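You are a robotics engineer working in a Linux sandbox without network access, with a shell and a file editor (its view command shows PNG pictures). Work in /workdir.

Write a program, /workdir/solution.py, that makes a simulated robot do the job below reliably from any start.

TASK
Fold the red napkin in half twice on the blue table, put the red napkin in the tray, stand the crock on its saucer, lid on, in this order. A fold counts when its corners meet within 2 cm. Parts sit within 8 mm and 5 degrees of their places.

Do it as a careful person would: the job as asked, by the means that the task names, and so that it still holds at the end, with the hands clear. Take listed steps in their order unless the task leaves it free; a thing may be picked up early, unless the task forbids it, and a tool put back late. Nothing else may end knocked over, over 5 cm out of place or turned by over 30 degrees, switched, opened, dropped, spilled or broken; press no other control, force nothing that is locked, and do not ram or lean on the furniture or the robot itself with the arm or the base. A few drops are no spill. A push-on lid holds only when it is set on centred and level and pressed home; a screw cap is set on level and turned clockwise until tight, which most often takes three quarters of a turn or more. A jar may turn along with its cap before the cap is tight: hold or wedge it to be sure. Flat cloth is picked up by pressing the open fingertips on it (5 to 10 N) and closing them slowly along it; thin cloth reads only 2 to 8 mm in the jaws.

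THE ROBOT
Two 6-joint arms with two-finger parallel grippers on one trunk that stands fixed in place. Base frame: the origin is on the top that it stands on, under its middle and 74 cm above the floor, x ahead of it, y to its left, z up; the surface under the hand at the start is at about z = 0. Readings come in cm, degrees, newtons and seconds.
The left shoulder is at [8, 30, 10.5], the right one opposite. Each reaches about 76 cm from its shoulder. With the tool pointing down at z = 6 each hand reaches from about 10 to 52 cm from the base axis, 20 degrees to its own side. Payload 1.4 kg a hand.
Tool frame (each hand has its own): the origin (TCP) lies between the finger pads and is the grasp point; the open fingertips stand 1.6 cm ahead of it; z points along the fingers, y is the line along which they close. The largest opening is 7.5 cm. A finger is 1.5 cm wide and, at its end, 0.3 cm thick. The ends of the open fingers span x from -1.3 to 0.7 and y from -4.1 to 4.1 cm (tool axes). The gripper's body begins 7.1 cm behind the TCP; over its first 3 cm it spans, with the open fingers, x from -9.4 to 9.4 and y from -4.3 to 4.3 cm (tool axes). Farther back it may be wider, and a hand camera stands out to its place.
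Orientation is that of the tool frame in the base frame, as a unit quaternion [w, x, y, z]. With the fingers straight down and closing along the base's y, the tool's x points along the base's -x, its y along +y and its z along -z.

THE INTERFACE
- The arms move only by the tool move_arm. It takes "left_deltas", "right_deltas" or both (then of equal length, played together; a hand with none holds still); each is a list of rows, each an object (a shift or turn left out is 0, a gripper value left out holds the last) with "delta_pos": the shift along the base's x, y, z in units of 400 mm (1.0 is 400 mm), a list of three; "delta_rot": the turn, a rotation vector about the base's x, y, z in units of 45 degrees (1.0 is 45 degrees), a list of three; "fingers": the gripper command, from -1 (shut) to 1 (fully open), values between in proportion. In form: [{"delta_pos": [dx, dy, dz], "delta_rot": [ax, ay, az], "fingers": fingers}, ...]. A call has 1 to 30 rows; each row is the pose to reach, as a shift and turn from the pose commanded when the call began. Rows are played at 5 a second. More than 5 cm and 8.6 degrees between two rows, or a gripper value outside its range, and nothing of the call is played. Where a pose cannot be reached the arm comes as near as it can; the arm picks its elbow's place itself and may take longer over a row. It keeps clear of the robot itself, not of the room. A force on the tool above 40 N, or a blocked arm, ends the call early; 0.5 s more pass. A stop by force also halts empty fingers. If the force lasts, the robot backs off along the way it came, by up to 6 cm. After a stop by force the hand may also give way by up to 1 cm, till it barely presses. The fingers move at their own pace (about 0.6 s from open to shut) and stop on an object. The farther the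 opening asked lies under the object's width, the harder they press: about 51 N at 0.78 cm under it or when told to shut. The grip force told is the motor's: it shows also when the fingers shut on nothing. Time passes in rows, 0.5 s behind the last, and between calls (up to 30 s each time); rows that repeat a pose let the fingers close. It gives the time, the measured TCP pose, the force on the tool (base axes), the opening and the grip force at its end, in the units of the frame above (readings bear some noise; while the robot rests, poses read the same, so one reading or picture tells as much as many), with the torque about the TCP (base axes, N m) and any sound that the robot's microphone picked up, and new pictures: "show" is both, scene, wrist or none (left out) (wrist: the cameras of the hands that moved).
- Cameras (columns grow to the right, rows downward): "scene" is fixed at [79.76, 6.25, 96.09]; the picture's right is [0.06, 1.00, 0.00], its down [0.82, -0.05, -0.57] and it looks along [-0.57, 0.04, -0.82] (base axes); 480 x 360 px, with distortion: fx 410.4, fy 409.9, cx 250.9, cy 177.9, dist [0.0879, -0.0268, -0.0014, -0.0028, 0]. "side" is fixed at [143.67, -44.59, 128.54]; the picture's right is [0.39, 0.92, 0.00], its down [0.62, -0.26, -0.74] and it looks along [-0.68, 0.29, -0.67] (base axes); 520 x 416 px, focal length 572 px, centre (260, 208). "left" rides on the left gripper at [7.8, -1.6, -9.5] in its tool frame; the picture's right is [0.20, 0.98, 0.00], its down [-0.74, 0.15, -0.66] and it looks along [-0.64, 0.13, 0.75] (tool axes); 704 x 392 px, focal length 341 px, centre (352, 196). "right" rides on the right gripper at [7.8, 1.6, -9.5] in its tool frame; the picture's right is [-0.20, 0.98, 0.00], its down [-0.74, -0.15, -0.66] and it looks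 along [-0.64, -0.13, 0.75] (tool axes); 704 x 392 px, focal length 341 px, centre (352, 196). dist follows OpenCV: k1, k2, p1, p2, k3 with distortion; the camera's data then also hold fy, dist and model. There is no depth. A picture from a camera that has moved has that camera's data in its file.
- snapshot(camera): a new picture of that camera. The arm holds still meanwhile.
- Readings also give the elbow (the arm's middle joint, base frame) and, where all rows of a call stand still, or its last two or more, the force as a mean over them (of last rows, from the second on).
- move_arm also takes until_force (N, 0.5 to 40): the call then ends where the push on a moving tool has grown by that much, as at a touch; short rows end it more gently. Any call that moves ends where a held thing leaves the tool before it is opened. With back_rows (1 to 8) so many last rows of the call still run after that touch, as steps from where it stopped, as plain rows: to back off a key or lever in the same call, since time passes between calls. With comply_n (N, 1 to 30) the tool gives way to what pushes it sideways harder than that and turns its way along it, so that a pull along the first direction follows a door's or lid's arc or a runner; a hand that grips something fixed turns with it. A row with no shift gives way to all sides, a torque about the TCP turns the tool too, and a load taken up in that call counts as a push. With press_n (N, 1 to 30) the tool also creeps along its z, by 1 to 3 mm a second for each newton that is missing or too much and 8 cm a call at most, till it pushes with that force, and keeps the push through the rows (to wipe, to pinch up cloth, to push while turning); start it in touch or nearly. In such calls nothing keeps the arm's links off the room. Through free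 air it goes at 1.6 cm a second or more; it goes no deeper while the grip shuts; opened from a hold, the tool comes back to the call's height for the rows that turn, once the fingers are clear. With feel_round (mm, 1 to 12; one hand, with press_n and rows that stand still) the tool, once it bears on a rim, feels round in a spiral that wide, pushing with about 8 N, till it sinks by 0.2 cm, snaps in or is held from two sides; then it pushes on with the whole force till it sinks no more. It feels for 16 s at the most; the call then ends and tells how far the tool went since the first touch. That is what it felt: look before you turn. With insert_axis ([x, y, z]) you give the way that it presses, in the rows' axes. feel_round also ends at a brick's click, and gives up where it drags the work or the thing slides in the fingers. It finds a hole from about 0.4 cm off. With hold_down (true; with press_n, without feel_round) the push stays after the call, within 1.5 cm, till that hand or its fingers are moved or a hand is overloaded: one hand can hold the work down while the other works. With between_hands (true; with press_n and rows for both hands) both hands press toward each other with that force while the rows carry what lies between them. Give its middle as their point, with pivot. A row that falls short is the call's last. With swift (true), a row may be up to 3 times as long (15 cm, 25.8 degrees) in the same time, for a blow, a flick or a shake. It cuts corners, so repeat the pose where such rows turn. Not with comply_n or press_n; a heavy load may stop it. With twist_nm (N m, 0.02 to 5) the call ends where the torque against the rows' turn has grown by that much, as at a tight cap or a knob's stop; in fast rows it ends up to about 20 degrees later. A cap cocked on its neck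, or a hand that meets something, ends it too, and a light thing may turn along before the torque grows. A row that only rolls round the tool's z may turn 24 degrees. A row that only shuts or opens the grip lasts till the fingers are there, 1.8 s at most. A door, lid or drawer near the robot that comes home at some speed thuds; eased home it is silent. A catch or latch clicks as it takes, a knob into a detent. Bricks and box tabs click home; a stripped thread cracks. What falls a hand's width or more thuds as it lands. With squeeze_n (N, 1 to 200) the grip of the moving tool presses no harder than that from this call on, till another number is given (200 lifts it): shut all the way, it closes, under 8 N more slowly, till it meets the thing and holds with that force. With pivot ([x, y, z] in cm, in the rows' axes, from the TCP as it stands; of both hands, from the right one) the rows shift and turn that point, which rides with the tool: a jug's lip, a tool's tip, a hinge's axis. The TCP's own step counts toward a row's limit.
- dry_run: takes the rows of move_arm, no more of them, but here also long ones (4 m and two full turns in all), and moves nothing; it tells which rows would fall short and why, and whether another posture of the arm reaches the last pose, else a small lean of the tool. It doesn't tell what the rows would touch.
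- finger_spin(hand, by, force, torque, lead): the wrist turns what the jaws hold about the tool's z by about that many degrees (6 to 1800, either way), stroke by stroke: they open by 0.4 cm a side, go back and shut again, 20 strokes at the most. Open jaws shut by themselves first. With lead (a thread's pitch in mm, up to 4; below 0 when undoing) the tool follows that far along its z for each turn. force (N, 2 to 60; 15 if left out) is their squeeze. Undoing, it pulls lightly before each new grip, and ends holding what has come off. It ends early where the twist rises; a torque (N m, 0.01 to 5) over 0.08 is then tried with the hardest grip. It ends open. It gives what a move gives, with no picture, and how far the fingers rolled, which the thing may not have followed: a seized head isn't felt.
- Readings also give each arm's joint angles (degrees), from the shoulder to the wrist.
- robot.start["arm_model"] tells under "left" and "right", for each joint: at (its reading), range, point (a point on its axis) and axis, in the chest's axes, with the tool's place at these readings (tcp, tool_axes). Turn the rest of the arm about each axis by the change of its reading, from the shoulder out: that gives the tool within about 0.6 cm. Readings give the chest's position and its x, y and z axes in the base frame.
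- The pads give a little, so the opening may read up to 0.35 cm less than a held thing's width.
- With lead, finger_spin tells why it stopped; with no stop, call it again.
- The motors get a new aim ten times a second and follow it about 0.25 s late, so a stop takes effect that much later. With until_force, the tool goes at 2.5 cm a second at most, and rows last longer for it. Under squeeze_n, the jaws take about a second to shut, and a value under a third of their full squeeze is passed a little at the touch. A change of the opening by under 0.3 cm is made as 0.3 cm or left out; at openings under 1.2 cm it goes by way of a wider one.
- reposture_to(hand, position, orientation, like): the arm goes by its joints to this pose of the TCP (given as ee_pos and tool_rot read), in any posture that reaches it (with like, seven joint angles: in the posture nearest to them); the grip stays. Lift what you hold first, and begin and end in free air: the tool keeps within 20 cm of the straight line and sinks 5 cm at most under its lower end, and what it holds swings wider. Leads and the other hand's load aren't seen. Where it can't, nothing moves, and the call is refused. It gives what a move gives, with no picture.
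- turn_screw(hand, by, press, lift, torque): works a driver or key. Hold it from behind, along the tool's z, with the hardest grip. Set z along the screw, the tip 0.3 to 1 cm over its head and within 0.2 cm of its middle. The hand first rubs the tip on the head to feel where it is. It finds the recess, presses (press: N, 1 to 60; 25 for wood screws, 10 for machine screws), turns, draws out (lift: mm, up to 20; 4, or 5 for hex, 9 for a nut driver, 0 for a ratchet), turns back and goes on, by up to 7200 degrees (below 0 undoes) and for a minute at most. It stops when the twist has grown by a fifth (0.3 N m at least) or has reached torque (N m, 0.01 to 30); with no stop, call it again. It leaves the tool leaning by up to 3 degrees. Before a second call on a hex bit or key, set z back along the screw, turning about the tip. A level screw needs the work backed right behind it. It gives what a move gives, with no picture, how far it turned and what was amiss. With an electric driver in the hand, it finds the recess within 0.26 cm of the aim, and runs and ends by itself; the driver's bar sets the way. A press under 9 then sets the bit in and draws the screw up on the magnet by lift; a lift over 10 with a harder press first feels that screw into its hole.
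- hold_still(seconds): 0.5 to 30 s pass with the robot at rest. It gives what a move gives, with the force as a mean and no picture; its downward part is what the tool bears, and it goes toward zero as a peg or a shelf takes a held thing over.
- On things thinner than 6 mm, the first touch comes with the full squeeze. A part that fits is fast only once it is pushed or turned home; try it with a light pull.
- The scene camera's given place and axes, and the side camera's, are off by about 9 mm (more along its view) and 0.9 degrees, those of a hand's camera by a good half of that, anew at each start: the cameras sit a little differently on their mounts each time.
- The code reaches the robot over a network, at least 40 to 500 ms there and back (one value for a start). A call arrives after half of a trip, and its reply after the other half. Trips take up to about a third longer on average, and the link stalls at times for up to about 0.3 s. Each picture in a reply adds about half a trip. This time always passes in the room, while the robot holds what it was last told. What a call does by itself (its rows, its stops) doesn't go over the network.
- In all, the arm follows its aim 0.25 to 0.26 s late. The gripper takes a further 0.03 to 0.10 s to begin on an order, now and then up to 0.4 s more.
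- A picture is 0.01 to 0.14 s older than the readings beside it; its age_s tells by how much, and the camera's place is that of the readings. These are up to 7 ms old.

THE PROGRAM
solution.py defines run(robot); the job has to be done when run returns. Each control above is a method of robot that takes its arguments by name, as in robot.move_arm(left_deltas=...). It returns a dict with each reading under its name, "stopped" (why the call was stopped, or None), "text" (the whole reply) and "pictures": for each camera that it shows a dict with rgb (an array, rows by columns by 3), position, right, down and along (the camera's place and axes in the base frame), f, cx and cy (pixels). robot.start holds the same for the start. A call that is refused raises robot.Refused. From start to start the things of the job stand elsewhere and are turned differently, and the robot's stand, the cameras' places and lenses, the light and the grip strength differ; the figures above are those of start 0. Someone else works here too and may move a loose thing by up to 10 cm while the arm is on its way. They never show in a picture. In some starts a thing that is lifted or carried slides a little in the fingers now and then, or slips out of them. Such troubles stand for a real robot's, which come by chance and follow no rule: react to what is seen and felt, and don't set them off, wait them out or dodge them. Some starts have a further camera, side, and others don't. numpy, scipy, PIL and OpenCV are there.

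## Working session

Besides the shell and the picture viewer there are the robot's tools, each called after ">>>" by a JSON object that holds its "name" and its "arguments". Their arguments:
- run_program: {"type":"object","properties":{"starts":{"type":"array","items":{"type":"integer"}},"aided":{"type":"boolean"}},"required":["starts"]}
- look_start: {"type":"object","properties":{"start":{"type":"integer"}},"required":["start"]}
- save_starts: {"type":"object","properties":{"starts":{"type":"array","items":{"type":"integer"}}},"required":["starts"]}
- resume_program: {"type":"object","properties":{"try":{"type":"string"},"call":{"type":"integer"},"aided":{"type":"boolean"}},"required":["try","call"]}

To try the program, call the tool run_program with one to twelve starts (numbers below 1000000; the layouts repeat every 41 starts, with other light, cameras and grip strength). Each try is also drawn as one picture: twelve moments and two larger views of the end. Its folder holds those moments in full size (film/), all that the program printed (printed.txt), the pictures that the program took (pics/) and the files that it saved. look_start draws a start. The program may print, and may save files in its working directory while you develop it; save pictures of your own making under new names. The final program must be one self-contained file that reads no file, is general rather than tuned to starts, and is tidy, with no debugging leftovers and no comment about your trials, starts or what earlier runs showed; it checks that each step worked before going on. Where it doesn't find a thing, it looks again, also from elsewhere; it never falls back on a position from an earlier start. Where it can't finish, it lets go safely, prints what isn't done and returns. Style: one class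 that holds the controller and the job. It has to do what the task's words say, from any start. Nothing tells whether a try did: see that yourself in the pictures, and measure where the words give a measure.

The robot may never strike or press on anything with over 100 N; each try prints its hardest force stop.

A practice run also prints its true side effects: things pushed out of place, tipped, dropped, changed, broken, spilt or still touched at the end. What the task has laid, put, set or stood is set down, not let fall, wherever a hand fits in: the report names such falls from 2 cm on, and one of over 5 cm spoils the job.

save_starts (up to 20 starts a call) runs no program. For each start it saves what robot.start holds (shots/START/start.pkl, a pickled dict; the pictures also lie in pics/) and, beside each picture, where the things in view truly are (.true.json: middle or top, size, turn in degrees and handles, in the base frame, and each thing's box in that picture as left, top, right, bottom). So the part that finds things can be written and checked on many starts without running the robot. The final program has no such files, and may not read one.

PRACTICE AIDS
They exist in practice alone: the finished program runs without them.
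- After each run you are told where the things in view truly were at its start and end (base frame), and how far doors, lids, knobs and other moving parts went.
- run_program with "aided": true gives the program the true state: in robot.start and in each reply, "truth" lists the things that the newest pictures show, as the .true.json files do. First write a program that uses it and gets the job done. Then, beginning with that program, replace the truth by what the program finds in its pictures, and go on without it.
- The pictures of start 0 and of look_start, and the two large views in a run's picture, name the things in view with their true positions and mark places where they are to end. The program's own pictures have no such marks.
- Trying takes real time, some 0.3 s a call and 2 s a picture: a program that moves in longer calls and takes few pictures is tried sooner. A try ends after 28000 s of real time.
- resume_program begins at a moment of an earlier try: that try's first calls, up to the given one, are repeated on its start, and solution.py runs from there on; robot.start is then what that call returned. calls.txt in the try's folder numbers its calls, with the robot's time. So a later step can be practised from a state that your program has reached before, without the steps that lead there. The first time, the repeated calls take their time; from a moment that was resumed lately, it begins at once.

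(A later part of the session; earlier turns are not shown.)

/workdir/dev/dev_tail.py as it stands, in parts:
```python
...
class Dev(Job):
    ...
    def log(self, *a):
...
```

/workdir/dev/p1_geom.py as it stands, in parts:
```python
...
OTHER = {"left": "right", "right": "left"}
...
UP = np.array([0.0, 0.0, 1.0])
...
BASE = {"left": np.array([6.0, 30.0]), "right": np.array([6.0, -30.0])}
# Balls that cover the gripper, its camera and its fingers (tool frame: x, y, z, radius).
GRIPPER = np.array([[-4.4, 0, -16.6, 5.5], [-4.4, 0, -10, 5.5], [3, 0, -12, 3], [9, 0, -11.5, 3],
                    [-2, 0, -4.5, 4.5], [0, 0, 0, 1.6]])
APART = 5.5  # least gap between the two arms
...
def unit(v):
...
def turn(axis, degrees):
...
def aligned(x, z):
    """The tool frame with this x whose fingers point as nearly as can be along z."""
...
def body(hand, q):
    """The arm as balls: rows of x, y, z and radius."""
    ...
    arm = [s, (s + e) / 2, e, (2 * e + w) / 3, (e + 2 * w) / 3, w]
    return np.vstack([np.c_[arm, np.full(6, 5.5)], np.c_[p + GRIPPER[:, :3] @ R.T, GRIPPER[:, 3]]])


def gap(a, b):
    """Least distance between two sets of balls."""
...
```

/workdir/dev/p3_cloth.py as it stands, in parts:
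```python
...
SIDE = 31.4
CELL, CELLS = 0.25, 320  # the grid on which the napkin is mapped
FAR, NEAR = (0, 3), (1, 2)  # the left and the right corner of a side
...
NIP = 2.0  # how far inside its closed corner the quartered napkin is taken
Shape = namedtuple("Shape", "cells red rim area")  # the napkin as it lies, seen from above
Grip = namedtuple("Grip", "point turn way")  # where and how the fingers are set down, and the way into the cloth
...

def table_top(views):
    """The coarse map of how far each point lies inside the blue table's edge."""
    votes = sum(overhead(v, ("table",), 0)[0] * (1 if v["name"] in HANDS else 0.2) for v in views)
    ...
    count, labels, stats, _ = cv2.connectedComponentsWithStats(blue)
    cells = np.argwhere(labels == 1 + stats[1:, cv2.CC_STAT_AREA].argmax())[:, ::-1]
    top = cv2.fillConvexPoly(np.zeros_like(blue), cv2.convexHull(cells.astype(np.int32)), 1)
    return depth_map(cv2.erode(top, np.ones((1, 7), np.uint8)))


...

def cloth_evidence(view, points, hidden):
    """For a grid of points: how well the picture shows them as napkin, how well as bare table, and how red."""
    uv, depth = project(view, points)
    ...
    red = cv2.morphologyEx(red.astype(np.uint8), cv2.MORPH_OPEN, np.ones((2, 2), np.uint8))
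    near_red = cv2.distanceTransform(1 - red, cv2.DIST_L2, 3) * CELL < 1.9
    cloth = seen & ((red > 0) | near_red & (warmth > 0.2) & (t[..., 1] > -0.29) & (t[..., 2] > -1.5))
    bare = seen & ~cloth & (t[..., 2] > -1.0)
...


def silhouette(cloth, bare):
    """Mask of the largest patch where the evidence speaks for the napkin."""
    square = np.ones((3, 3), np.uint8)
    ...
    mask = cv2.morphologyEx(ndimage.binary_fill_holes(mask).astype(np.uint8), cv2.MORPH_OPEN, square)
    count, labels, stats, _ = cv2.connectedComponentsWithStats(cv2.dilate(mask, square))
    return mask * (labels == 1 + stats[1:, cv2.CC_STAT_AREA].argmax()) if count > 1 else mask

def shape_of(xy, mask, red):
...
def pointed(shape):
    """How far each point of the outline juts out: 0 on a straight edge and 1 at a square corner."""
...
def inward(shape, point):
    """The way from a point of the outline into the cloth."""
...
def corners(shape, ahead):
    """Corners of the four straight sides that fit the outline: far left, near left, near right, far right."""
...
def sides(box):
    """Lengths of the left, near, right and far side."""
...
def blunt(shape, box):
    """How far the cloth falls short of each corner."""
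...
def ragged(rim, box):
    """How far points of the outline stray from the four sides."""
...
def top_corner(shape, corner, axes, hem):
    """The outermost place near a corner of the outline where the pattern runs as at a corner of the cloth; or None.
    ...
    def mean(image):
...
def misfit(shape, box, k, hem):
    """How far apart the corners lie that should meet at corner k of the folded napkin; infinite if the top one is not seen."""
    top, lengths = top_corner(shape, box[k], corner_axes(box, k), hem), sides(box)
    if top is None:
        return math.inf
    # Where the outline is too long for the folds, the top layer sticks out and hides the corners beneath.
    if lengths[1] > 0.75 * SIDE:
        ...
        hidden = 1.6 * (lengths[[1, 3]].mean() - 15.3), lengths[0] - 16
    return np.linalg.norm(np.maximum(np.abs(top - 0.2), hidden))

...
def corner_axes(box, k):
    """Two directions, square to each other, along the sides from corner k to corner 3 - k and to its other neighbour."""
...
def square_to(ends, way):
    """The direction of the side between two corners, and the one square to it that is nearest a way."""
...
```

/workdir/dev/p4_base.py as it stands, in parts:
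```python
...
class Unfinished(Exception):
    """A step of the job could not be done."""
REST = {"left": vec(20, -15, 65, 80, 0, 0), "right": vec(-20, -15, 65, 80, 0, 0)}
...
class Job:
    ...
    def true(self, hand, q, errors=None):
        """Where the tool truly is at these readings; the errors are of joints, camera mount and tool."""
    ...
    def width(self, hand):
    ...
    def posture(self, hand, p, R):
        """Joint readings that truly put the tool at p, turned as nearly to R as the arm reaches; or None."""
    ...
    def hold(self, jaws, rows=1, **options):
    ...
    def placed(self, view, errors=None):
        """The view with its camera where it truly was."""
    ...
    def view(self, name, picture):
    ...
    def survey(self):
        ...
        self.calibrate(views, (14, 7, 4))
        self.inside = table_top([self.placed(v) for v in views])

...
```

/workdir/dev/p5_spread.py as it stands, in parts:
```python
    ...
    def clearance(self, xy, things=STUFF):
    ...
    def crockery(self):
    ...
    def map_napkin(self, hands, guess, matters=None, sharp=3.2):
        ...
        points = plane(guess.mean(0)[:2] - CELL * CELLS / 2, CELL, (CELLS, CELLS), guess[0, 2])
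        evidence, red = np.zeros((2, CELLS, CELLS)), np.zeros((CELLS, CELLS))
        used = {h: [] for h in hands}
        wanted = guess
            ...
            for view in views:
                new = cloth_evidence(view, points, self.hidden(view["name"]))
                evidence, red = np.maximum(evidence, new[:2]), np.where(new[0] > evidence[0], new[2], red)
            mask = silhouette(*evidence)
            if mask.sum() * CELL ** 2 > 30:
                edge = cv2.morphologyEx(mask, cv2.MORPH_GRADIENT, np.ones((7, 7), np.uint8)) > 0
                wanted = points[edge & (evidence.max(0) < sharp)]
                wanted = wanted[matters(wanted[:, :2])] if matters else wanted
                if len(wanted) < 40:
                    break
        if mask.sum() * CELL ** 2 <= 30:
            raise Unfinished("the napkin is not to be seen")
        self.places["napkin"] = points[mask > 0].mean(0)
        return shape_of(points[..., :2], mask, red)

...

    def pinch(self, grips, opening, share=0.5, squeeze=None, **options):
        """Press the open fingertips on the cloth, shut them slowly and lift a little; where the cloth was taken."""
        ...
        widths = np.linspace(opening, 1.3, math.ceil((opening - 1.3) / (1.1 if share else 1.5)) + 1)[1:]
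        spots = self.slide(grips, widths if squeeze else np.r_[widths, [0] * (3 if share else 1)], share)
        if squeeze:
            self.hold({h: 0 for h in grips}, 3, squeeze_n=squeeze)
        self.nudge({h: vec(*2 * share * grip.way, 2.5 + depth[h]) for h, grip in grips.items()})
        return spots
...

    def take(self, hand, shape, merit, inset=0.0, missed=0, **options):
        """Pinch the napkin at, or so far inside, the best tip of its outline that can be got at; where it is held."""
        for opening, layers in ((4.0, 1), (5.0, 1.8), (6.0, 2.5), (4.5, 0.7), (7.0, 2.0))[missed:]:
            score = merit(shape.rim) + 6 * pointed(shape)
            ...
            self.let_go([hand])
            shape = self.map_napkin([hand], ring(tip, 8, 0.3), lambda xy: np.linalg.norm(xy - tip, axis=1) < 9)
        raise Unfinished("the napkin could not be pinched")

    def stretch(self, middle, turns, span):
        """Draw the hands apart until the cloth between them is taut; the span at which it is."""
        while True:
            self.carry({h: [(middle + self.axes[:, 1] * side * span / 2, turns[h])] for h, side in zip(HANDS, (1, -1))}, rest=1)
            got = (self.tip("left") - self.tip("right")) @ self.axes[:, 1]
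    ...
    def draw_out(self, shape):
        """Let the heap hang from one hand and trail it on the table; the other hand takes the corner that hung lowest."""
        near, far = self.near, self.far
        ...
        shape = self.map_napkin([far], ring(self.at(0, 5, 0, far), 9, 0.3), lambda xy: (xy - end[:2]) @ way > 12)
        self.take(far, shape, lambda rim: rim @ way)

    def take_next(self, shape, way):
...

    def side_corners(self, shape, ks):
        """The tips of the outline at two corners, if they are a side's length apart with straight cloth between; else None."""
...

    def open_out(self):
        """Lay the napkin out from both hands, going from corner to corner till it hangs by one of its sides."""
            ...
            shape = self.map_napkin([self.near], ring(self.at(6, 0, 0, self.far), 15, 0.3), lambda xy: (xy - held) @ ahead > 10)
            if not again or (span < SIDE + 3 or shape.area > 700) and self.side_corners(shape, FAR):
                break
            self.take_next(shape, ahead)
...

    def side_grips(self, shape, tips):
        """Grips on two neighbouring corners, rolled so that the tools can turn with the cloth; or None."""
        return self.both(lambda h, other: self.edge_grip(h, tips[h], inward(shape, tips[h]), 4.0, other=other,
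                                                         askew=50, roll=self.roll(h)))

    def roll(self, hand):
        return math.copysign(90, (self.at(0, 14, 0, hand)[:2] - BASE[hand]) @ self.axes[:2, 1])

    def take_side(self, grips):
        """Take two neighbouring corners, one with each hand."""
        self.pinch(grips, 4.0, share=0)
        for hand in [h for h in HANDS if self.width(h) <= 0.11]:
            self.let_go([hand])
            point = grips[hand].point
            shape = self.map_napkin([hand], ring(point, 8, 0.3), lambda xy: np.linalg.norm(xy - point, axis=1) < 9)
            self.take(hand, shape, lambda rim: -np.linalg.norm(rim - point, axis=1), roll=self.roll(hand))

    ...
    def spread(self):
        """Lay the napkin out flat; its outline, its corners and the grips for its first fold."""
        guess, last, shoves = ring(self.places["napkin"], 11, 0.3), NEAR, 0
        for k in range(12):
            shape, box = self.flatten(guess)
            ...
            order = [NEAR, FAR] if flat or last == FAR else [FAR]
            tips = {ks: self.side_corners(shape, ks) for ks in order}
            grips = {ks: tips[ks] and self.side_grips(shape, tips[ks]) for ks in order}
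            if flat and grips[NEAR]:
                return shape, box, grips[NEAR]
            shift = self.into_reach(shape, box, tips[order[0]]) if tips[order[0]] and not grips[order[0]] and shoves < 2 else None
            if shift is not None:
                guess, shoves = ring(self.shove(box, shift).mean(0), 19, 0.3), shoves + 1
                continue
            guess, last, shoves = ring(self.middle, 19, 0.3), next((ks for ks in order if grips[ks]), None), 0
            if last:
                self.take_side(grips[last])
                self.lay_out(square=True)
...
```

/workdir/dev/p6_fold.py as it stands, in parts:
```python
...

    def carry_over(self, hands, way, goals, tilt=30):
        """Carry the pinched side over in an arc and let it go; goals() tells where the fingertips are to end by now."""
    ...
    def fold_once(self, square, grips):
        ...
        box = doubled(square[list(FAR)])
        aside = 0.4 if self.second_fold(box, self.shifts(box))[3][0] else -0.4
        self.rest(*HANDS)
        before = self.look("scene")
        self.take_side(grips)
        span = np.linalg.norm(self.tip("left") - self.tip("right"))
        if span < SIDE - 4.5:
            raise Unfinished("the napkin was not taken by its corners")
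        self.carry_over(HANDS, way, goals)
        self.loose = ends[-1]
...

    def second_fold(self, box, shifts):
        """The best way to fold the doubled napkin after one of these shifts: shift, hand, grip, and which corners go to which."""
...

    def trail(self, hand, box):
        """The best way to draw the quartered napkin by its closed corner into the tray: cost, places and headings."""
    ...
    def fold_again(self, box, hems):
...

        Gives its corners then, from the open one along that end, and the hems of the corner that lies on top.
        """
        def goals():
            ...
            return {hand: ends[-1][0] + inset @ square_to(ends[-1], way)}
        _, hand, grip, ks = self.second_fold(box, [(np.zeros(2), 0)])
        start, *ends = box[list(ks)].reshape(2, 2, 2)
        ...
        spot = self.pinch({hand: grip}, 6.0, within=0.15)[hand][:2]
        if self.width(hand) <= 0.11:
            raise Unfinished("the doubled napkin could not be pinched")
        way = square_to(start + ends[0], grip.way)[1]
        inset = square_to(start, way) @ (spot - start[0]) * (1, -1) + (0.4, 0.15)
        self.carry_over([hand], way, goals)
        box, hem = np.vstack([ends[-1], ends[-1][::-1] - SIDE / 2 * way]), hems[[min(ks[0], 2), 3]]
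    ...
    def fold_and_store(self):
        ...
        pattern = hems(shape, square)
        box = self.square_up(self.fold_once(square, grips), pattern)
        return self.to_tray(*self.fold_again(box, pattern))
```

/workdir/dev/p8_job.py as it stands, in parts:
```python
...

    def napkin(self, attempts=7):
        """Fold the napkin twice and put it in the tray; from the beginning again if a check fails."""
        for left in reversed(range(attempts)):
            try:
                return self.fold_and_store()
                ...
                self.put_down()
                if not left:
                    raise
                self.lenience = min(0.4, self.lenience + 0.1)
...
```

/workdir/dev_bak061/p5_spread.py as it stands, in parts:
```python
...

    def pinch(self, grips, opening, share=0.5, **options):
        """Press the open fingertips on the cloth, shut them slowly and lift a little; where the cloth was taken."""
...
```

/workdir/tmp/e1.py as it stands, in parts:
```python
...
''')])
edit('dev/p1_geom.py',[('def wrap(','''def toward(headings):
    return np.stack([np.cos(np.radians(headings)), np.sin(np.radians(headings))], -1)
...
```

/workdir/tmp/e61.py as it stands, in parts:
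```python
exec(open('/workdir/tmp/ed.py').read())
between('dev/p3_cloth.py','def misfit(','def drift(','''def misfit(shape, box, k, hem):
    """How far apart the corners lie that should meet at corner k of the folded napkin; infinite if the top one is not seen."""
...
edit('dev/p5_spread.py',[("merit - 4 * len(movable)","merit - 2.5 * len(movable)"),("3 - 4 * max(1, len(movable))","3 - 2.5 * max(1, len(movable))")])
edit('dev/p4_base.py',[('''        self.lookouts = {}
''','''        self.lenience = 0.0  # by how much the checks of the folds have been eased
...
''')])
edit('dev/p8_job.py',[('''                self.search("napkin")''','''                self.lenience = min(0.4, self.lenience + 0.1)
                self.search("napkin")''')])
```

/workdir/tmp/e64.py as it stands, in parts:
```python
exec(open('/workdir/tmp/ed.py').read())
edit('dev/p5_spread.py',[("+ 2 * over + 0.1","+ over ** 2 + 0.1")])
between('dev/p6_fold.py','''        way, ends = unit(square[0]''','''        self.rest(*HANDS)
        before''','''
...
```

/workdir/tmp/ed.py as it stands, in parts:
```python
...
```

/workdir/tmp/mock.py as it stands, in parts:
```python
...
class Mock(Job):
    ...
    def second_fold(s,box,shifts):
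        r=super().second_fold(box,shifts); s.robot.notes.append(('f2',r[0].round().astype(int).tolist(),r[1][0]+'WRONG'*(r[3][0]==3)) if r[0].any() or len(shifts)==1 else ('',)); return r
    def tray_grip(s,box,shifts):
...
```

```bash
cd /workdir; cat > tmp/dr.py <<'E'
exec(open('/workdir/tmp/rep.py').read())
import re
ims=[]
for f in sorted(glob.glob('runs/061*/log.txt')):
    L=open(f).read().split('\n'); T=trace(f.split('/')[1]); S={t[1]:t for t in T if t[0]=='shape'}; M={t[1]:t for t in T if t[0]=='move'}; Z=[t for t in T if t[0]=='zone'][0][2]
    for i,l in enumerate(L):
        if '> draw_out' not in l: continue
        blk=[]
        for x in L[i+1:i+30]:
            if '> open_out' in x or ' X ' in x: break
            blk.append(x)
        P=[re.match(r'\[(\d+) .*pinch (\w+) \[(.*?), (.*?)\].* w (\S+) corner . at (\S+)',x) for x in blk]; P=[p for p in P if p]
        far=[p for p in P if p[2]==Z['far']]; near=[p for p in P if p[2]==Z['near']]
        if not far or not near: continue
        far=[p for p in far if int(p[1])>int(near[-1][1])]
        if not far: continue
        c=max(k for k in S if k<int(far[0][1])); sh=Shape(*S[c][2]); held=vec(*M[max(k for k in M if k<=c)][3][Z['near']+'_ee_pos'])[:2]
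        tip=nearest(sh.rim,vec(float(far[0][3]),float(far[0][4])))
        ring_=sh.rim[np.abs(np.linalg.norm(sh.rim-tip,axis=1)-4.5)<0.3]; chord=spatial.distance.pdist(ring_).max()
        sp=[re.search(r'< lay_out (\S+)',x) for x in L[i:i+40]]; sp=[float(s[1]) for s in sp if s]
        C=np.array(S[c][3]['own_corners']); d=np.sort(np.linalg.norm(C[:,:2]-tip,axis=1))
        print(f[14:18],f"first {near[-1][6]} dist {np.linalg.norm(tip-held):.0f} chord {chord:.1f} corners {d[0]:.0f} {d[1]:.0f} span {sp[0] if sp else 0:.0f}")
        if len(ims)<24:
            im=np.full((80,80,3),(40,70,120),np.uint8); ij=np.round((tip+10-sh.cells)/CELL).astype(int); ok=((ij>=0)&(ij<80)).all(1); l_,h_=np.percentile(sh.red,[3,97]); g=np.clip((h_-sh.red[ok])/(h_-l_),0,1)*150+60
            im[tuple(ij[ok].T)]=np.c_[np.full(len(g),240),g,g]; ims.append(im)
montage(ims,12,1.3)
E
rm -f tmp/m.png; timeout 100 python3 tmp/dr.py | paste - -
```

```text
1878 first 2.9 dist 33 chord 7.9 corners 1 11 span 39	1878 first 1.3 dist 33 chord 5.8 corners 1 9 span 39
1887 first 0.5 dist 34 chord 8.1 corners 1 12 span 41	1887 first 1.8 dist 34 chord 7.4 corners 1 14 span 40
1892 first 1.6 dist 34 chord 7.4 corners 2 14 span 39	1892 first 2.9 dist 31 chord 6.3 corners 1 12 span 38
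1892 first 1.0 dist 39 chord 4.7 corners 1 15 span 40	1892 first 1.1 dist 35 chord 5.9 corners 2 16 span 40
1893 first 0.8 dist 34 chord 7.4 corners 1 17 span 39	1898 first 1.4 dist 35 chord 9.1 corners 7 12 span 40
1898 first 3.9 dist 33 chord 5.6 corners 1 15 span 37	1898 first 1.6 dist 38 chord 7.4 corners 1 21 span 39
1898 first 1.2 dist 37 chord 5.7 corners 2 25 span 31	1898 first 1.9 dist 34 chord 7.0 corners 2 10 span 39
1903 first 0.8 dist 36 chord 7.2 corners 1 12 span 41	1903 first 1.3 dist 26 chord 7.5 corners 11 12 span 29
1903 first 7.4 dist 25 chord 8.8 corners 4 4 span 32	1903 first 1.2 dist 37 chord 7.6 corners 1 20 span 42
1904 first 5.2 dist 28 chord 6.2 corners 1 10 span 36	1904 first 1.6 dist 35 chord 9.2 corners 6 15 span 39
1905 first 1.2 dist 37 chord 5.1 corners 1 16 span 43	1905 first 0.7 dist 39 chord 8.6 corners 4 13 span 41
1906 first 0.5 dist 25 chord 9.0 corners 1 5 span 35	1906 first 3.2 dist 31 chord 7.2 corners 1 14 span 39
1912 first 1.9 dist 31 chord 7.1 corners 1 15 span 39	1912 first 0.7 dist 28 chord 9.0 corners 3 6 span 35
1912 first 2.3 dist 34 chord 7.4 corners 1 19 span 40	1912 first 0.4 dist 35 chord 3.8 corners 3 10 span 42
1915 first 5.4 dist 32 chord 5.8 corners 1 7 span 39	1918 first 1.4 dist 33 chord 7.5 corners 4 10 span 37
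1918 first 1.7 dist 38 chord 6.1 corners 2 18 span 40	1918 first 1.5 dist 35 chord 5.6 corners 1 18 span 42
```

View /workdir/tmp/m.png

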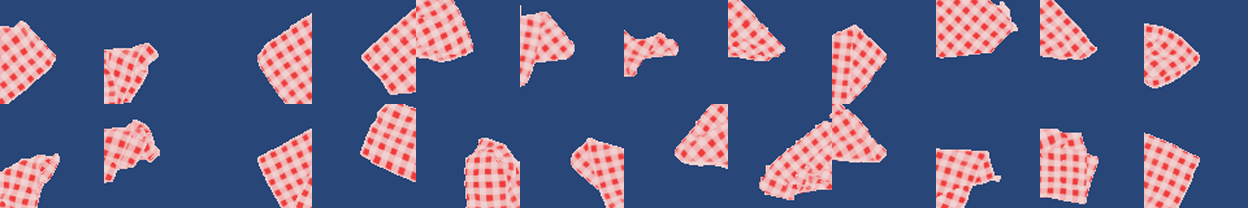

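```bash
cd /workdir; cp -r dev dev_bak068; cat > tmp/e69.py <<'E'
exec(open('/workdir/tmp/ed.py').read())
edit('dev/p1_geom.py',[
("[[-4.4, 0, -16.6, 5.5], [-4.4, 0, -10, 5.5],","[[-4.4, 0, -16.6, 6.6], [-4.4, 0, -10, 6.6],"),
("np.c_[arm, np.full(6, 5.5)]","np.c_[arm, [5.5] * 5 + [6.6]]"),
])
edit('dev/p3_cloth.py',[
('''def table_top(views):
    """The coarse map of how far each point lies inside the blue table's edge."""''','''def table_top(views, known):
    """The coarse map of how far each point lies inside the edge of the blue table, which bears the known points."""'''),
("    cells = np.argwhere(labels == 1 + stats[1:, cv2.CC_STAT_AREA].argmax())[:, ::-1]\n",
 "    cells = np.vstack([np.argwhere(labels == 1 + stats[1:, cv2.CC_STAT_AREA].argmax()), (known - MAP_ORIGIN) / MAP_STEP])[:, ::-1]\n"),
('''def cloth_evidence(view, points, hidden):
    """For a grid of points: how well the picture shows them as napkin, how well as bare table, and how red."""''',
'''def cloth_evidence(view, points, hidden, plain):
    """For a grid of points: how well the picture shows them as napkin, how well as bare table, and how red.

    The pale squares are told from what lies round the cloth only where that is plain table or tray.
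    """'''),
("* CELL < 1.9\n","* CELL < np.where(plain, 1.9, 0.85)\n"),
('''def silhouette(cloth, bare):
    """Mask of the largest patch where the evidence speaks for the napkin."""''','''def silhouette(cloth, bare, weight):
    """Mask of the weightiest patch where the evidence speaks for the napkin."""'''),
('''    count, labels, stats, _ = cv2.connectedComponentsWithStats(cv2.dilate(mask, square))
    return mask * (labels == 1 + stats[1:, cv2.CC_STAT_AREA].argmax()) if count > 1 else mask''',
'''    labels = cv2.connectedComponents(cv2.dilate(mask, square))[1]
    return mask * (labels == np.bincount(labels.ravel(), (mask * weight).ravel()).argmax())'''),
('''    top, lengths = top_corner(shape, box[k], corner_axes(box, k), hem), sides(box)
    if top is None:
        return math.inf
''','''    axes, lengths = corner_axes(box, k), sides(box)
    top, rim = top_corner(shape, box[k], axes, hem), (shape.rim - box[k]) @ axes.T
    if top is None:
        return math.inf
    jutting = rim[(rim @ [[1, 0.45], [0.45, 1]]).argmin(0)]
'''),
("    return np.linalg.norm(np.maximum(np.abs(top - 0.2), hidden))",
 "    inset = np.abs(top - jutting.min(0).clip(-0.3, 1) - 0.1)\n    return max(np.linalg.norm(np.maximum(inset, hidden)), np.linalg.norm(jutting[0] - jutting[1]) - 0.4)"),
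("Shape = namedtuple(","PATIENCE = 1500  # seconds after which the napkin is not laid out anew\nShape = namedtuple("),
])
edit('dev/p4_base.py',[
("        self.inside = table_top([self.placed(v) for v in views])",
 "        known = [ring(p, 5) for p in (np.zeros(2), *BASE.values())] + [outline(n, self.places[n]) for n in STUFF]\n"
 "        self.inside = table_top([self.placed(v) for v in views], np.vstack(known)[:, :2])"),
])
edit('dev/p5_spread.py',[
('''        evidence, red = np.zeros((2, CELLS, CELLS)), np.zeros((CELLS, CELLS))
''','''        xy, evidence, red = points[..., :2], np.zeros((2, CELLS, CELLS)), np.zeros((CELLS, CELLS))
        plain = (self.edge_distance(xy) > 0.3) & (self.clearance(xy, RIMS) > 0.8)
        vital = matters(xy) if matters else np.ones_like(plain)
'''),
('''self.hidden(view["name"]))''','''self.hidden(view["name"]), plain)'''),
('''            mask = silhouette(*evidence)
            if mask.sum() * CELL ** 2 > 30:''','''            mask = silhouette(*evidence, vital + 0.02)
            if mask[vital].sum() * CELL ** 2 > 15:'''),
('''                wanted = points[edge & (evidence.max(0) < sharp)]
                wanted = wanted[matters(wanted[:, :2])] if matters else wanted
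''','''                wanted = points[edge & vital & (evidence.max(0) < sharp)]
'''),
("        if mask.sum() * CELL ** 2 <= 30:","        if mask.sum() * CELL ** 2 <= 15:"),
("return shape_of(points[..., :2], mask, red)","return shape_of(xy, mask, red)"),
("def pinch(self, grips, opening, share=0.5, squeeze=None, **options):","def pinch(self, grips, opening, share=0.5, **options):"),
('''widths if squeeze else np.r_[widths, [0] * (3 if share else 1)], share)
        if squeeze:
            self.hold({h: 0 for h in grips}, 3, squeeze_n=squeeze)
''','''np.r_[widths, [0] * (3 if share else 1)], share)
'''),
('''    def take(self, hand, shape, merit, inset=0.0, missed=0, **options):''','''    def map_round(self, hand, point):
        """The outline of the napkin close to a point."""
        return self.map_napkin([hand], ring(point, 8, 0.3), lambda xy: np.linalg.norm(xy - point, axis=-1) < 9)

    def take(self, hand, shape, merit, inset=0.0, **options):'''),
("(7.0, 2.0))[missed:]:","(7.0, 2.0)):"),
("            shape = self.map_napkin([hand], ring(tip, 8, 0.3), lambda xy: np.linalg.norm(xy - tip, axis=1) < 9)\n","            shape = self.map_round(hand, tip)\n"),
('''            shape = self.map_napkin([hand], ring(point, 8, 0.3), lambda xy: np.linalg.norm(xy - point, axis=1) < 9)
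            self.take(hand, shape, lambda''','''            self.take(hand, self.map_round(hand, point), lambda'''),
("the other hand takes the corner that hung lowest.","the other hand takes it beside the lowest corner."),
('''        self.take(far, shape, lambda rim: rim @ way)
''','''        tip = shape.rim[(shape.rim @ way + 6 * pointed(shape)).argmax()]
        # Held by two opposite corners, the napkin would lay its other two exactly on each other.
        self.take(far, shape, lambda rim: -4 * np.abs(np.linalg.norm(rim - tip, axis=1) - 5))
'''),
('''            if not again or (span < SIDE + 3 or shape.area > 700) and self.side_corners(shape, FAR):
''','''            tangled = span < 33 and shape.area < 400
            if not again or tangled or (span < SIDE + 3 or shape.area > 700) and self.side_corners(shape, FAR, span < 33):
'''),
])
between('dev/p5_spread.py','    def side_corners(','    def open_out(','''    def side_corners(self, shape, ks, rough=False):
        """The tips of the outline at two corners, if they are a side's length apart with straight cloth between; else None."""
        box = corners(shape, self.axes[:, 0])
        a, b = box[list(ks)]
        depth = np.abs((shape.rim - a) @ square_to((a, b), box.mean(0) - a)[1])
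        shortest, bluntest, raggedest, least = (21, 5, 3, 480) if rough else (SIDE - 2.5, 2.8, 2, 550)
        straight = blunt(shape, (a, b)).max() < bluntest and ragged(shape.rim[depth < 8], box) < raggedest
        if straight and shortest < np.linalg.norm(a - b) < SIDE + 2.5 and shape.area > least and depth.max() > 19:
            return {"left": nearest(shape.rim, a), "right": nearest(shape.rim, b)}
        return None

''')
between('dev/p5_spread.py','    def side_grips(','    def roll(','''    def side_grips(self, shape, tips):
        """Grips on or beside two neighbouring corners, rolled so that the tools can turn with the cloth; or None."""
        def grip(hand, other):
            for aside in (0, 1.2, 2.4):
                edge = nearest(shape.rim, tips[hand] + aside * unit(tips[OTHER[hand]] - tips[hand]))
                found = self.edge_grip(hand, edge, inward(shape, edge), 4.0, other=other, askew=50, roll=self.roll(hand))
                if found:
                    return found
            return None
        return self.both(grip)

''')
edit('dev/p5_spread.py',[
('''        guess, last, shoves = ring(self.places["napkin"], 11, 0.3), NEAR, 0
''','''        guess, last, shoves, layings = ring(self.places["napkin"], 11, 0.3), NEAR, 0, 0
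'''),
("{ks: self.side_corners(shape, ks) for ks in order}","{ks: self.side_corners(shape, ks, ks == FAR and layings < 2) for ks in order}"),
('''                return shape, box, grips[NEAR]
''','''                return shape, box, grips[NEAR]
            if self.state["time"] > PATIENCE:
                break
'''),
('''            if last:
                self.take_side(grips[last])''','''            layings = layings + 1 if last else 0
            if last:
                self.take_side(grips[last])'''),
])
edit('dev/p6_fold.py',[
("def carry_over(self, hands, way, goals, tilt=30):","def carry_over(self, hands, way, goals, tilt):"),
('''        aside = 0.4 if self.second_fold(box, self.shifts(box))[3][0] else -0.4
''','''        aside = 0.4 if self.second_fold(box, self.shifts(box))[3][0] else -0.4
        left, right = ((grips[h].point - square[list(NEAR)].mean(0)) @ unit(square[1] - square[2]) for h in HANDS)
        aside += (left + right) / 2
'''),
('''        if span < SIDE - 4.5:
            raise Unfinished("the napkin was not taken by its corners")
        self.carry_over(HANDS, way, goals)''','''        if span < left - right - 6:
            raise Unfinished("the napkin was not taken by its corners")
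        span = max(span, left - right - 1.1)
        self.carry_over(HANDS, way, goals, 30)'''),
])
between('dev/p6_fold.py','    def second_fold(','    def trail(','''    def can_tilt(self, hand, point, way, tilt):
        """Whether there is room for the hand at a point, tilted by so much with its fingers pointing against a way."""
        others, axis = body(OTHER[hand], REST[OTHER[hand]]), np.cross(UP, vec(*way, 0))
        for side in (1, -1):
            R = aligned(side * axis, turn(axis, tilt) @ -UP)
            q = self.posture(hand, vec(*point, 2.3) - 1.6 * R[:, 2], R)
            if q is not None and self.true(hand, q)[1][:, 2] @ R[:, 2] > 0.85 and self.true(hand, q)[1][:, 0] @ R[:, 0] > 0.85:
                if gap(body(hand, q), others) > APART and gap(body(hand, q)[6:], self.crockery()) > 0.5:
                    return True
        return False

    def second_fold(self, box, shifts):
        """The best way to fold the doubled napkin after one of these shifts.

        Gives shift, hand, grip, which corners go to which, and the tilt at the release, which lets the gathered edge spring out.
        """
        options = []
        for n, (shift, cost) in enumerate(shifts):
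            middle = box.mean(0) + shift
            cost += min(self.haul(h, middle) for h in HANDS) / 2
            for ks in ((0, 1, 3, 2), (3, 2, 0, 1)):
                ends = (box[list(ks)] + shift).reshape(2, 2, 2).mean(1)
                facing = unit(ends[0] - middle) @ unit(self.places["tray"][:2] - middle)
                options += [(cost + self.awkward(h, ends) + 40 * max(0, 0.3 - facing) + (56 - tilt) / 2, n, h, ks, tilt)
                            for h in HANDS for tilt in (56, 44, 30)]
        for _, n, hand, ks, tilt in sorted(options):
            start, end = (box[list(ks)] + shifts[n][0]).reshape(2, 2, 2)
            way = square_to(start, end[0] - start[0])[1]
            if self.can_tilt(hand, end.mean(0) - 4 * way, way, tilt):
                grip = self.edge_grip(hand, start.mean(0), way, 6.0, 2, other=REST[OTHER[hand]], askew=10)
                if grip:
                    return shifts[n][0], hand, grip, ks, tilt
        raise Unfinished("the doubled napkin is out of reach")

''')
edit('dev/p6_fold.py',[
('''        Gives its corners then, from the open one along that end, and the hems of the corner that lies on top.
''','''        Gives its corners then, from the open one along that end, and the hems of the corner that lies on top;
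        or None, with the end put back, if the fingers did not get both layers.
'''),
("_, hand, grip, ks = self.second_fold(","_, hand, grip, ks, tilt = self.second_fold("),
('''        if self.width(hand) <= 0.11:
            raise Unfinished("the doubled napkin could not be pinched")
''','''        if self.width(hand) < 0.2:
            self.nudge({hand: vec(*-1.5 * grip.way, 1.2 - self.tip(hand)[2])})
            self.let_go([hand], 6.0)
            self.smooth([(start.mean(0) + grip.way, grip.way)])
            return None
'''),
("self.carry_over([hand], way, goals)","self.carry_over([hand], way, goals, tilt)"),
('''        box = self.square_up(self.fold_once(square, grips), pattern)
        return self.to_tray(*self.fold_again(box, pattern))''','''        box = self.fold_once(square, grips)
        for _ in range(3):
            box = self.square_up(box, pattern)
            quartered = self.fold_again(box, pattern)
            if quartered:
                return self.to_tray(*quartered)
        raise Unfinished("the doubled napkin could not be pinched")'''),
])
edit('dev/p8_job.py',[
('''    def napkin(self, attempts=7):''','''    def napkin(self):'''),
("        for left in reversed(range(attempts)):\n","        while True:\n"),
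("                if not left:\n",'                if self.state["time"] > PATIENCE:\n'),
])
E
python3 tmp/e69.py && dev/build.sh && python3 tmp/undef.py; sed -n 80,140p tmp/mock.py; cat tmp/mockall.sh; for r in runs/06[01]*; do grep -A30 "> fold_once" $r/log.txt | grep -m3 "pinch \|let_go {'left': .*right" | sed 's/.*pinch [a-z]* \(\[[^]]*\]\).* w \([0-9.]*\).*/\1 \2/; s/.*let_go//' | tr '\n' ' ' | tr -d "[]{}',:a-z" | awk 'NF>11{printf "%.1f/%.1f ", sqrt(($1-$4)^2+($2-$5)^2), sqrt(($7-$10)^2+($8-$11)^2)}'; done
```

```text
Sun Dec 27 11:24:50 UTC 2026
import ok
attrs set()
unused ['__init__']
    def make_way(s,name): s.robot.notes.append(('MAKEWAY',name)); super().make_way(name)
    def shove(s,box,shift):
        r=super().shove(box,shift)
        if shift.any() and (r is box or s.robot.stage=='spread'): s.robot.notes.append(('NOSHOVE' if r is box else 'SHOVE',shift.tolist())); s.off=shift*(s.robot.stage=='spread'); s.script.insert(0,s.lastk) if s.robot.stage=='spread' else 0
        return r
    off=np.zeros(2)
    def lay_out(s,square=False): s.off=np.zeros(2); return super().lay_out(square)
    def check(s,*a): pass
    def move(s,name,goal,base=None):
        s.robot.thick={'crock':0.45,'lid':2.2}[name]; s.robot.notes.append((name,s.plan_move(name,s.places[name],goal)))
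        r=super().move(name,goal,base); s.robot.thick=0.2; return r
    def both(s,grip):
        r=super().both(grip)
        if r is None: s.robot.notes.append((s.robot.stage,'NOGRIP'))
        return r
    def leeway(s,poses):
        try: return super().leeway(poses)
        except Unfinished: raise Unfinished('leeway '+' '.join(f"{h} {p} x {R[:,0]} z {R[:,2]}" for h,p,R in poses if s.posture(h,p,R) is None))
    def smooth(s,ks):
        s.n=0; super().smooth(ks)
        if s.n<len(ks): s.robot.notes.append(('NOSTROKE',np.round(ks[0][0]).tolist(),len(ks)-s.n))
    def stroke(s,grips): s.n+=len(grips); super().stroke(grips)
    def let_go(s,hands,opening=4.0):
        if opening==3.0: s.robot.notes.append((s.robot.stage[:6]+str(len(hands)),'lean',[round(math.degrees(math.acos(min(1,-s.pose(h)[1][2,2])))) for h in hands]))
        super().let_go(hands,opening)
def staged(name):
    inner=getattr(Mock,name)
    def call(s,*a,**k):
        old,s.robot.stage=s.robot.stage,name
        r=inner(s,*a,**k); s.robot.stage=old; return r
    setattr(Mock,name,call)
for n in ('spread','flatten','open_out','draw_out','lay_out','fold_once','fold_again','square_up','to_tray','stack','make_way','map_napkin','locate','lift_heap','take','take_side','smooth','carry_over'): staged(n)
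hems=lambda *a: np.zeros(4)
drift=lambda *a:(1,np.zeros(2))
measure=lambda views,name,place: np.array(place)
if __name__=='__main__':
  for s in map(int,sys.argv[1:]):
    r=MockRobot(); j=Mock(r); t0=time.time()
    try: fake_places(j,s)
    except Exception as e: print(s,'no shot'); continue
    j.KIND=os.environ.get('KIND','edge'); j.script=['heap','drag','tri','near','near','messy','flat',]+['half']*19; err=''; room=0
    try:
        j.prepare()
        sq=np.array([j.at(u,v,0,'left')[:2] for u in np.linspace(-15.6,15.6,17) for v in np.linspace(-15.6,15.6,17)]); room=j.clearance(sq).min()
        j.start_places=dict(j.places); j.fold_and_store(); j.stack('crock','saucer',WELL); j.stack('lid','crock',SEAT); j.swing(REST)
    except Unfinished as e: err='UNFINISHED '+r.stage+' '+str(e)+' '+' < '.join(f.name for f in traceback.extract_tb(e.__traceback__)[::-1] if f.name!='call')
    if hasattr(j,'drag'): pickle.dump((j.drag,j.start_places,j.inside),open(f'/workdir/tmp/drag{s}.pkl','wb'))
    notes=[]
    for n in r.notes:
        if n[:2] not in [m[:2] for m in notes]: notes.append(n)
    print(s,j.middle[:2],round(heading(j.axes[:,0])),j.near[0],f'room {room:.1f} t {r.t:.0f} cpu {time.time()-t0:.0f}',err,' '.join(' '.join(map(str,n)).replace("'",'')+';' for n in notes),flush=True)
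cd /workdir; (python3 tmp/mock.py $(seq 0 2 38) > tmp/ma.txt 2>&1 & sleep 1; python3 tmp/mock.py $(seq 1 2 39) > tmp/mb.txt 2>&1; wait); sort -n tmp/ma.txt tmp/mb.txt | sed 's/ lean / /g; s/  */ /g; s/, /,/g; s/crock ([^;]*;//g; s/lid ([^;]*;//g; s/spread2 [^;]*;//; s/ ; / /g' | cut -c1-250
28.7/28.0 29.1/28.2 29.3/28.5 28.4/27.1 29.1/29.1 29.6/27.9 29.2/28.0 29.2/28.3 29.8/21.9 29.5/27.8 29.3/29.6 29.4/28.5 28.9/27.6 29.1/27.6 29.5/28.4 
```

```bash
cd /workdir; cp tmp/ma.txt tmp/ma_old.txt; cp tmp/mb.txt tmp/mb_old.txt; cat > tmp/e70.py <<'E'
exec(open('/workdir/tmp/ed.py').read())
between('dev/p6_fold.py','    def can_tilt(','    def second_fold(','''    def can_tilt(self, hand, grip, point, tilt):
        """Whether there is room for the hand at a point, turned as for a grip but tilted with its fingers against the grip's way."""
        R = aligned(grip.turn[:, 0] * (1, 1, 0), turn(np.cross(UP, vec(*grip.way, 0)), tilt) @ -UP)
        q = self.posture(hand, vec(*point, 2.3) - 1.6 * R[:, 2], R)
        if q is None or np.linalg.norm(rotvec(self.true(hand, q)[1] @ R.T)) > 35:
            return False
        return gap(body(hand, q), body(OTHER[hand], REST[OTHER[hand]])) > APART and gap(body(hand, q)[6:], self.crockery()) > 0.5

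''')
edit('dev/p6_fold.py',[
('''            if self.can_tilt(hand, end.mean(0) - 4 * way, way, tilt):
                grip = self.edge_grip(hand, start.mean(0), way, 6.0, 2, other=REST[OTHER[hand]], askew=10)
                if grip:
                    return shifts[n][0], hand, grip, ks, tilt
''','''            grip = self.edge_grip(hand, start.mean(0), way, 6.0, 2, other=REST[OTHER[hand]], askew=10)
            if grip and self.can_tilt(hand, grip, end.mean(0) - 4 * way, tilt):
                return shifts[n][0], hand, grip, ks, tilt
''')])
edit('tmp/mock.py',[("r[1][0]+'WRONG'*(r[3][0]==3))","r[1][0]+str(r[4])+'WRONG'*(r[3][0]==3))")])
E
python3 tmp/e70.py; timeout 400 tmp/mockall.sh | cut -c1-215
```

```text
timeout: failed to run command ‘tmp/mockall.sh’: Permission denied
```

```bash
cd /workdir; timeout 500 bash tmp/mockall.sh | cut -c1-200
```

```text
0 [37.5 11.5] 0 l room 3.7 t 348 cpu 5  f2 [-12,2] l44; carry_2 [17,26]; f2 [-4,0] l56; f2 [0,0] l56; carry_1 [34]; T [0,0] l 7.2 135 46; to_tra1 [1];  
1 [ 32.5 -27.5] 5 r room 3.6 t 325 cpu 6 open_out self left;  carry_2 [35,14]; f2 [0,0] r56; carry_1 [52]; T [0,0] r 5.0 140 133; to_tra1 [1];  
2 [32. 12.5] 0 l room 4.2 t 334 cpu 5  take_side self left; f2 [-10,2] l56; carry_2 [22,22]; f2 [0,0] l56; carry_1 [35]; T [0,0] l 5.8 135 133; to_tra1 [1];  
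3 [33. 9.5] 0 l room 2.9 t 339 cpu 5  f2 [-12,0] l44; carry_2 [22,22]; f2 [0,0] l44; carry_1 [26]; T [0,0] l 7.5 135 131; to_tra1 [1];  
4 [33. 9.] -5 l room 1.8 t 344 cpu 5  f2 [-8,-14] r56; carry_2 [12,22]; f2 [0,0] r56; carry_1 [56]; T [0,0] l 7.2 130 135; to_tra1 [1];  stack self right; 
5 [37. 13.5] 0 l room 4.1 t 324 cpu 5  f2 [-10,4] l56; carry_2 [15,28]; f2 [0,0] l56; carry_1 [40]; T [0,0] l 4.9 135 49; to_tra1 [1];  
6 [31. 30.] -5 l room 3.5 t 346 cpu 9 MAKEWAY lid;  lay_out gap 2.7;  spread self right; carry_2 [15,31]; f2 [0,0] l56; carry_1 [53]; T [0,0] l 4.9 130 135; to_tra1 [1];  
7 [38. 16.5] 0 l room 0.9 t 353 cpu 7  f2 [-16,0] l56WRONG; carry_2 [17,33]; f2 [-2,-2] l56; f2 [0,0] l56; carry_1 [34]; T [0,0] l 7.3 135 47; to_tra1 [1];  
8 [ 31.5 -27.5] 5 r room 3.6 t 328 cpu 6 lay_out self left;  carry_2 [33,15]; f2 [0,0] r56; carry_1 [52]; T [0,0] r 5.1 140 132; to_tra1 [1];  
9 [37.5 0. ] 0 l room 4.0 t 341 cpu 5  f2 [-16,-8] r56; carry_2 [20,20]; f2 [0,0] r56; carry_1 [56]; T [0,0] l 11.8 135 128; to_tra1 [1];  
10 [ 33. -21.] 0 r room 3.4 t 318 cpu 5  carry_2 [31,13]; f2 [0,0] r56; carry_1 [56]; T [0,0] r 4.1 135 133; to_tra1 [9];  
11 [38. 0.] 0 l room 3.5 t 335 cpu 5  f2 [-16,-6] r56; carry_2 [21,20]; f2 [0,0] r56; carry_1 [56]; T [0,0] l 12.3 135 128; to_tra1 [1];  
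12 [37.5 12. ] 0 l room 0.1 t 350 cpu 8  f2 [-16,0] l56WRONG; carry_2 [16,28]; f2 [-8,0] l56; f2 [0,0] l56; carry_1 [29]; T [0,0] l 13.2 135 50; to_tra1 [1];  
13 [38.5 13.5] 0 l room 2.8 t 334 cpu 5  f2 [-12,4] l56; carry_2 [16,30]; f2 [0,0] l56; carry_1 [40]; T [0,0] l 5.2 135 48; to_tra1 [1];  
14 [32.5 21.5] 0 l room 3.8 t 348 cpu 8 MAKEWAY lid;   carry_2 [12,32]; f2 [0,0] l56; carry_1 [45]; T [0,0] l 5.2 135 133; to_tra1 [1];  
15 [33.5 9. ] 0 l room 2.9 t 340 cpu 5  f2 [-10,-16] r56; carry_2 [17,22]; f2 [0,0] r56; carry_1 [56]; T [0,0] l 6.8 135 133; to_tra1 [1];  stack self right; 
16 [30. -1.] 0 r room 3.2 t 339 cpu 5  f2 [-12,0] r56; carry_2 [22,22]; f2 [0,0] r56; carry_1 [57]; T [0,0] l 7.7 135 48; to_tra1 [1];  
17 [ 32.5 -15.5] 0 r room 3.9 t 398 cpu 9 MAKEWAY crock;   take_side self right; f2 [-10,0] r56; carry_2 [25,19]; f2 [0,0] r56; carry_1 [56]; T [0,0] l 42.2 135 129; to_tra1 [1];  
18 [ 35.5 -18.5] 0 r room 0.6 t 372 cpu 9  spread NOGRIP; f2 [-14,0] r56WRONG; carry_2 [30,17]; f2 [-8,-2] r56; f2 [0,0] r56; carry_over self right; carry_1 [56]; T [8,14] l 3.6 135 46; T [0,0] l 3.6 
19 [30.5 16. ] 0 l room 0.8 t 322 cpu 8  take_side self left; spread NOGRIP; carry_2 [20,22]; f2 [0,0] l56WRONG; carry_1 [56]; T [0,0] l 20.2 -135 -222; to_tra1 [1];  
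20 [34.5 18.5] -5 l room 3.6 t 360 cpu 8 MAKEWAY lid;   f2 [-4,0] l56; carry_2 [12,27]; f2 [0,0] l56; carry_1 [44]; T [0,0] l 32.2 130 83; to_tra1 [29];  stack self left; 
21 [30. 1.] 0 l room 1.2 t 333 cpu 5  f2 [0,-6] r56; carry_2 [22,22]; f2 [0,0] r56; carry_1 [56]; T [0,0] l 4.7 135 133; to_tra1 [1];  
22 [33. 9.] 0 l room 3.3 t 337 cpu 5  f2 [-12,0] l44; carry_2 [17,22]; f2 [0,0] l44; carry_1 [25]; T [0,0] l 7.3 135 131; to_tra1 [1];  
23 [31.5 2. ] 0 l room 4.3 t 361 cpu 7 MAKEWAY lid;   f2 [-10,6] l44; carry_2 [21,21]; f2 [0,0] l44; carry_1 [24]; T [0,0] l 6.2 135 132; to_tra1 [1];  
24 [ 32.5 -21.5] 0 r room 3.9 t 321 cpu 5  carry_2 [31,13]; f2 [0,0] r56; carry_1 [56]; T [0,0] r 4.2 135 132; to_tra1 [8];  
25 [29. 7.5] 0 l room 2.7 t 336 cpu 6  f2 [-10,6] l56; carry_2 [21,21]; f2 [0,0] l56; carry_1 [33]; T [0,0] l 5.3 135 133; to_tra1 [1];  
26 [37. 3.5] 0 l room 3.8 t 341 cpu 5  f2 [-14,-14] r56; carry_2 [19,21]; f2 [0,0] r56; carry_1 [56]; T [0,0] l 8.1 135 130; to_tra1 [1];  
27 [34. 9.5] 0 l room 2.4 t 341 cpu 6  f2 [-12,-2] l44; carry_2 [16,22]; f2 [0,0] l44; carry_1 [24]; T [0,0] l 5.6 135 133; to_tra1 [1];  
28 [35.5 1. ] 0 l room 4.0 t 339 cpu 5  f2 [-16,-6] r56; carry_2 [20,20]; f2 [0,0] r56; carry_1 [56]; T [0,0] l 10.8 135 46; to_tra1 [1];  
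29 [33.5 -9. ] 0 r room 2.8 t 383 cpu 6  f2 [-12,-2] r56; carry_2 [22,17]; f2 [0,0] r56; carry_1 [56]; T [6,10] l 43.7 135 131; T [0,0] l 43.7 135 131; to_tra1 [1];  
30 [36.5 0. ] 0 l room 4.0 t 339 cpu 5  f2 [-14,-4] r56; carry_2 [20,20]; f2 [0,0] r56; carry_1 [56]; T [0,0] l 8.3 135 47; to_tra1 [1];  
31 [ 32. -27.] 5 r room 3.0 t 323 cpu 6 lay_out self left; open_out self left;  carry_2 [34,15]; f2 [0,0] r56; carry_1 [52]; T [0,0] r 5.0 140 133; to_tra1 [1];  
32 [ 38. -18.5] 0 r room 0.5 t 390 cpu 8  f2 [-12,-4] r56; carry_2 [26,17]; f2 [0,0] r56; carry_1 [56]; T [0,16] l 33.8 135 134; T [0,0] l 33.8 135 134; to_tra1 [1];  
33 [33.5 10. ] 0 l room 2.4 t 338 cpu 5  f2 [-10,-2] l44; carry_2 [14,22]; f2 [0,0] l44; carry_1 [25]; T [0,0] l 5.5 135 132; to_tra1 [1];  
34 [39.5 -4.5] 0 r room 1.9 t 334 cpu 5  f2 [-14,-6] r56; carry_2 [24,17]; f2 [0,0] r56; carry_1 [56]; T [0,0] l 7.1 135 132; to_tra1 [1];  
35 [ 32.5 -21.5] 0 r room 3.8 t 320 cpu 6  carry_2 [31,13]; f2 [0,0] r56; carry_1 [56]; T [0,0] r 4.2 135 132; to_tra1 [8];  
36 [33.5 8.5] 0 l room 2.7 t 337 cpu 5  f2 [-12,0] l44; carry_2 [19,22]; f2 [0,0] l44; carry_1 [25]; T [0,0] l 6.3 135 132; to_tra1 [1];  
37 [36.5 18. ] -5 l room 3.4 t 332 cpu 5  f2 [-6,0] l56; carry_2 [16,29]; f2 [0,0] l56; carry_1 [44]; T [0,0] l 4.2 130 48; to_tra1 [1];  
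38 [30. 33.5] 0 l room 3.6 t 321 cpu 9  carry_2 [14,42]; f2 [0,0] l56; carry_1 [53]; T [0,0] l 4.8 135 133; to_tra1 [1];  
39 [39. 5.] 0 l room 2.3 t 357 cpu 6  f2 [-16,-10] r56; carry_2 [19,21]; f2 [0,0] r56; carry_1 [56]; T [4,16] l 3.9 135 47; T [0,0] l 3.9 135 47; to_tra1 [1];  
```

```bash
cd /workdir; cat > tmp/t1.py <<'E'
exec(open('/workdir/tmp/mock.py').read().split("if __name__")[0])
j=Mock(MockRobot())
for hand in HANDS:
  print(hand,'achieved tilt for way +y; rows x, cols y',list(range(-30,41,5)))
  for x in (15,20,25,30,35,40,45):
    out=[]
    for y in range(-30,41,5):
        R=aligned(vec(-1,0,0),turn(np.cross(UP,vec(0,1,0)),56)@-UP); q=j.posture(hand,vec(x,y,2.3)-1.6*R[:,2],R)
        if q is None: out.append('  --  '); continue
        z=j.true(hand,q)[1][:,2]; out.append(f"{math.degrees(math.atan2(-z[1],-z[2])):3.0f}/{math.degrees(math.asin(z[0])):<3.0f}"[:7].ljust(6))
    print(x,' '.join(out))
R=aligned(vec(-1,0,0),turn(np.cross(UP,vec(0,1,0)),56)@-UP)
for p in ((25,15),(25,20),(30,20),(20,20)):
    q=joints('left',vec(*p,2.3)-1.6*R[:,2],R); b=body('left',q); print(p,q.round(),round(slack(q)),gap(b[7:],np.vstack([b[:2],[*BASE['left'],4,5]])).round(1))
E
timeout 100 python3 tmp/t1.py
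```

```text
left achieved tilt for way +y; rows x, cols y [-30, -25, -20, -15, -10, -5, 0, 5, 10, 15, 20, 25, 30, 35, 40]
15  56/0    56/0    52/-0   24/-5    6/-10 -10/-15  56/0    56/0    51/-1   31/-12  26/-27   --    56/0    56/0    53/1  
20  56/0    56/0    56/0    56/0    51/-1   56/0    56/0    56/0    56/0    41/-11  42/-18   --    56/0    56/0    53/2  
25  56/0    56/0    56/0    56/0    56/0    56/0    56/0    56/0    56/0    55/-0   52/-5   56/0    56/0    56/0    53/3  
30  56/0    56/0    56/0    56/0    56/0    56/0    56/0    56/0    56/0    56/0    56/0    56/0    56/0    56/0    52/5  
35  56/0    56/0    56/0    56/0    56/0    56/0    56/0    56/0    56/0    56/0    56/0    56/0    56/0    56/1    52/8  
40  59/1    56/0    56/0    56/0    56/0    56/0    56/0    56/0    56/0    56/0    56/0    56/0    56/0    55/4    52/10 
45  73/5    60/2    56/0    56/0    56/0    56/0    56/0    56/0    56/0    56/0    56/0    56/0    56/2    55/8    52/13 
right achieved tilt for way +y; rows x, cols y [-30, -25, -20, -15, -10, -5, 0, 5, 10, 15, 20, 25, 30, 35, 40]
15  56/0    56/0    48/4     1/27    --     --     --    19/7     --     --     --     --     --     --     --  
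20  56/0    56/0    53/2     8/38    --     --    26/10   20/11   12/12    4/13   -6/15  -20/17    --     --     --  
25  56/0    56/0    53/3    46/7    40/10   34/12   27/13   20/15   13/16    4/18   -7/20  -18/22  -29/23  -42/24  -60/25 
30  56/0    56/0    52/5    47/10   40/13   34/15   28/17   20/20   13/21    3/24   -8/27  -18/28  -32/30  -45/31  -64/32 
35  56/0    56/1    52/8    47/12   41/16   35/18   28/21   21/23   12/27    2/30   -9/33  -20/35  -34/37  -50/39    --  
40  56/0    55/4    52/10   47/15   42/18   36/22   29/25   22/28   12/33    2/36   -9/39  -22/42  -37/44  -57/46    --  
45  56/2    55/8    52/13   47/18   42/22   37/25   29/31   21/35   11/40    1/44  -11/47  -26/50  -43/52    --     --  
(25, 15) [  0.   6. 140.  35. -56.   0.] 29 0.6
(25, 20) [ 12.  12. 134.  52. -54.  21.] 31 -0.4
(30, 20) [ 10.  20. 122.  53. -55.  18.] 30 4.6
(20, 20) [ 16.   4. 144.  54. -53.  26.] 26 -5.3
```

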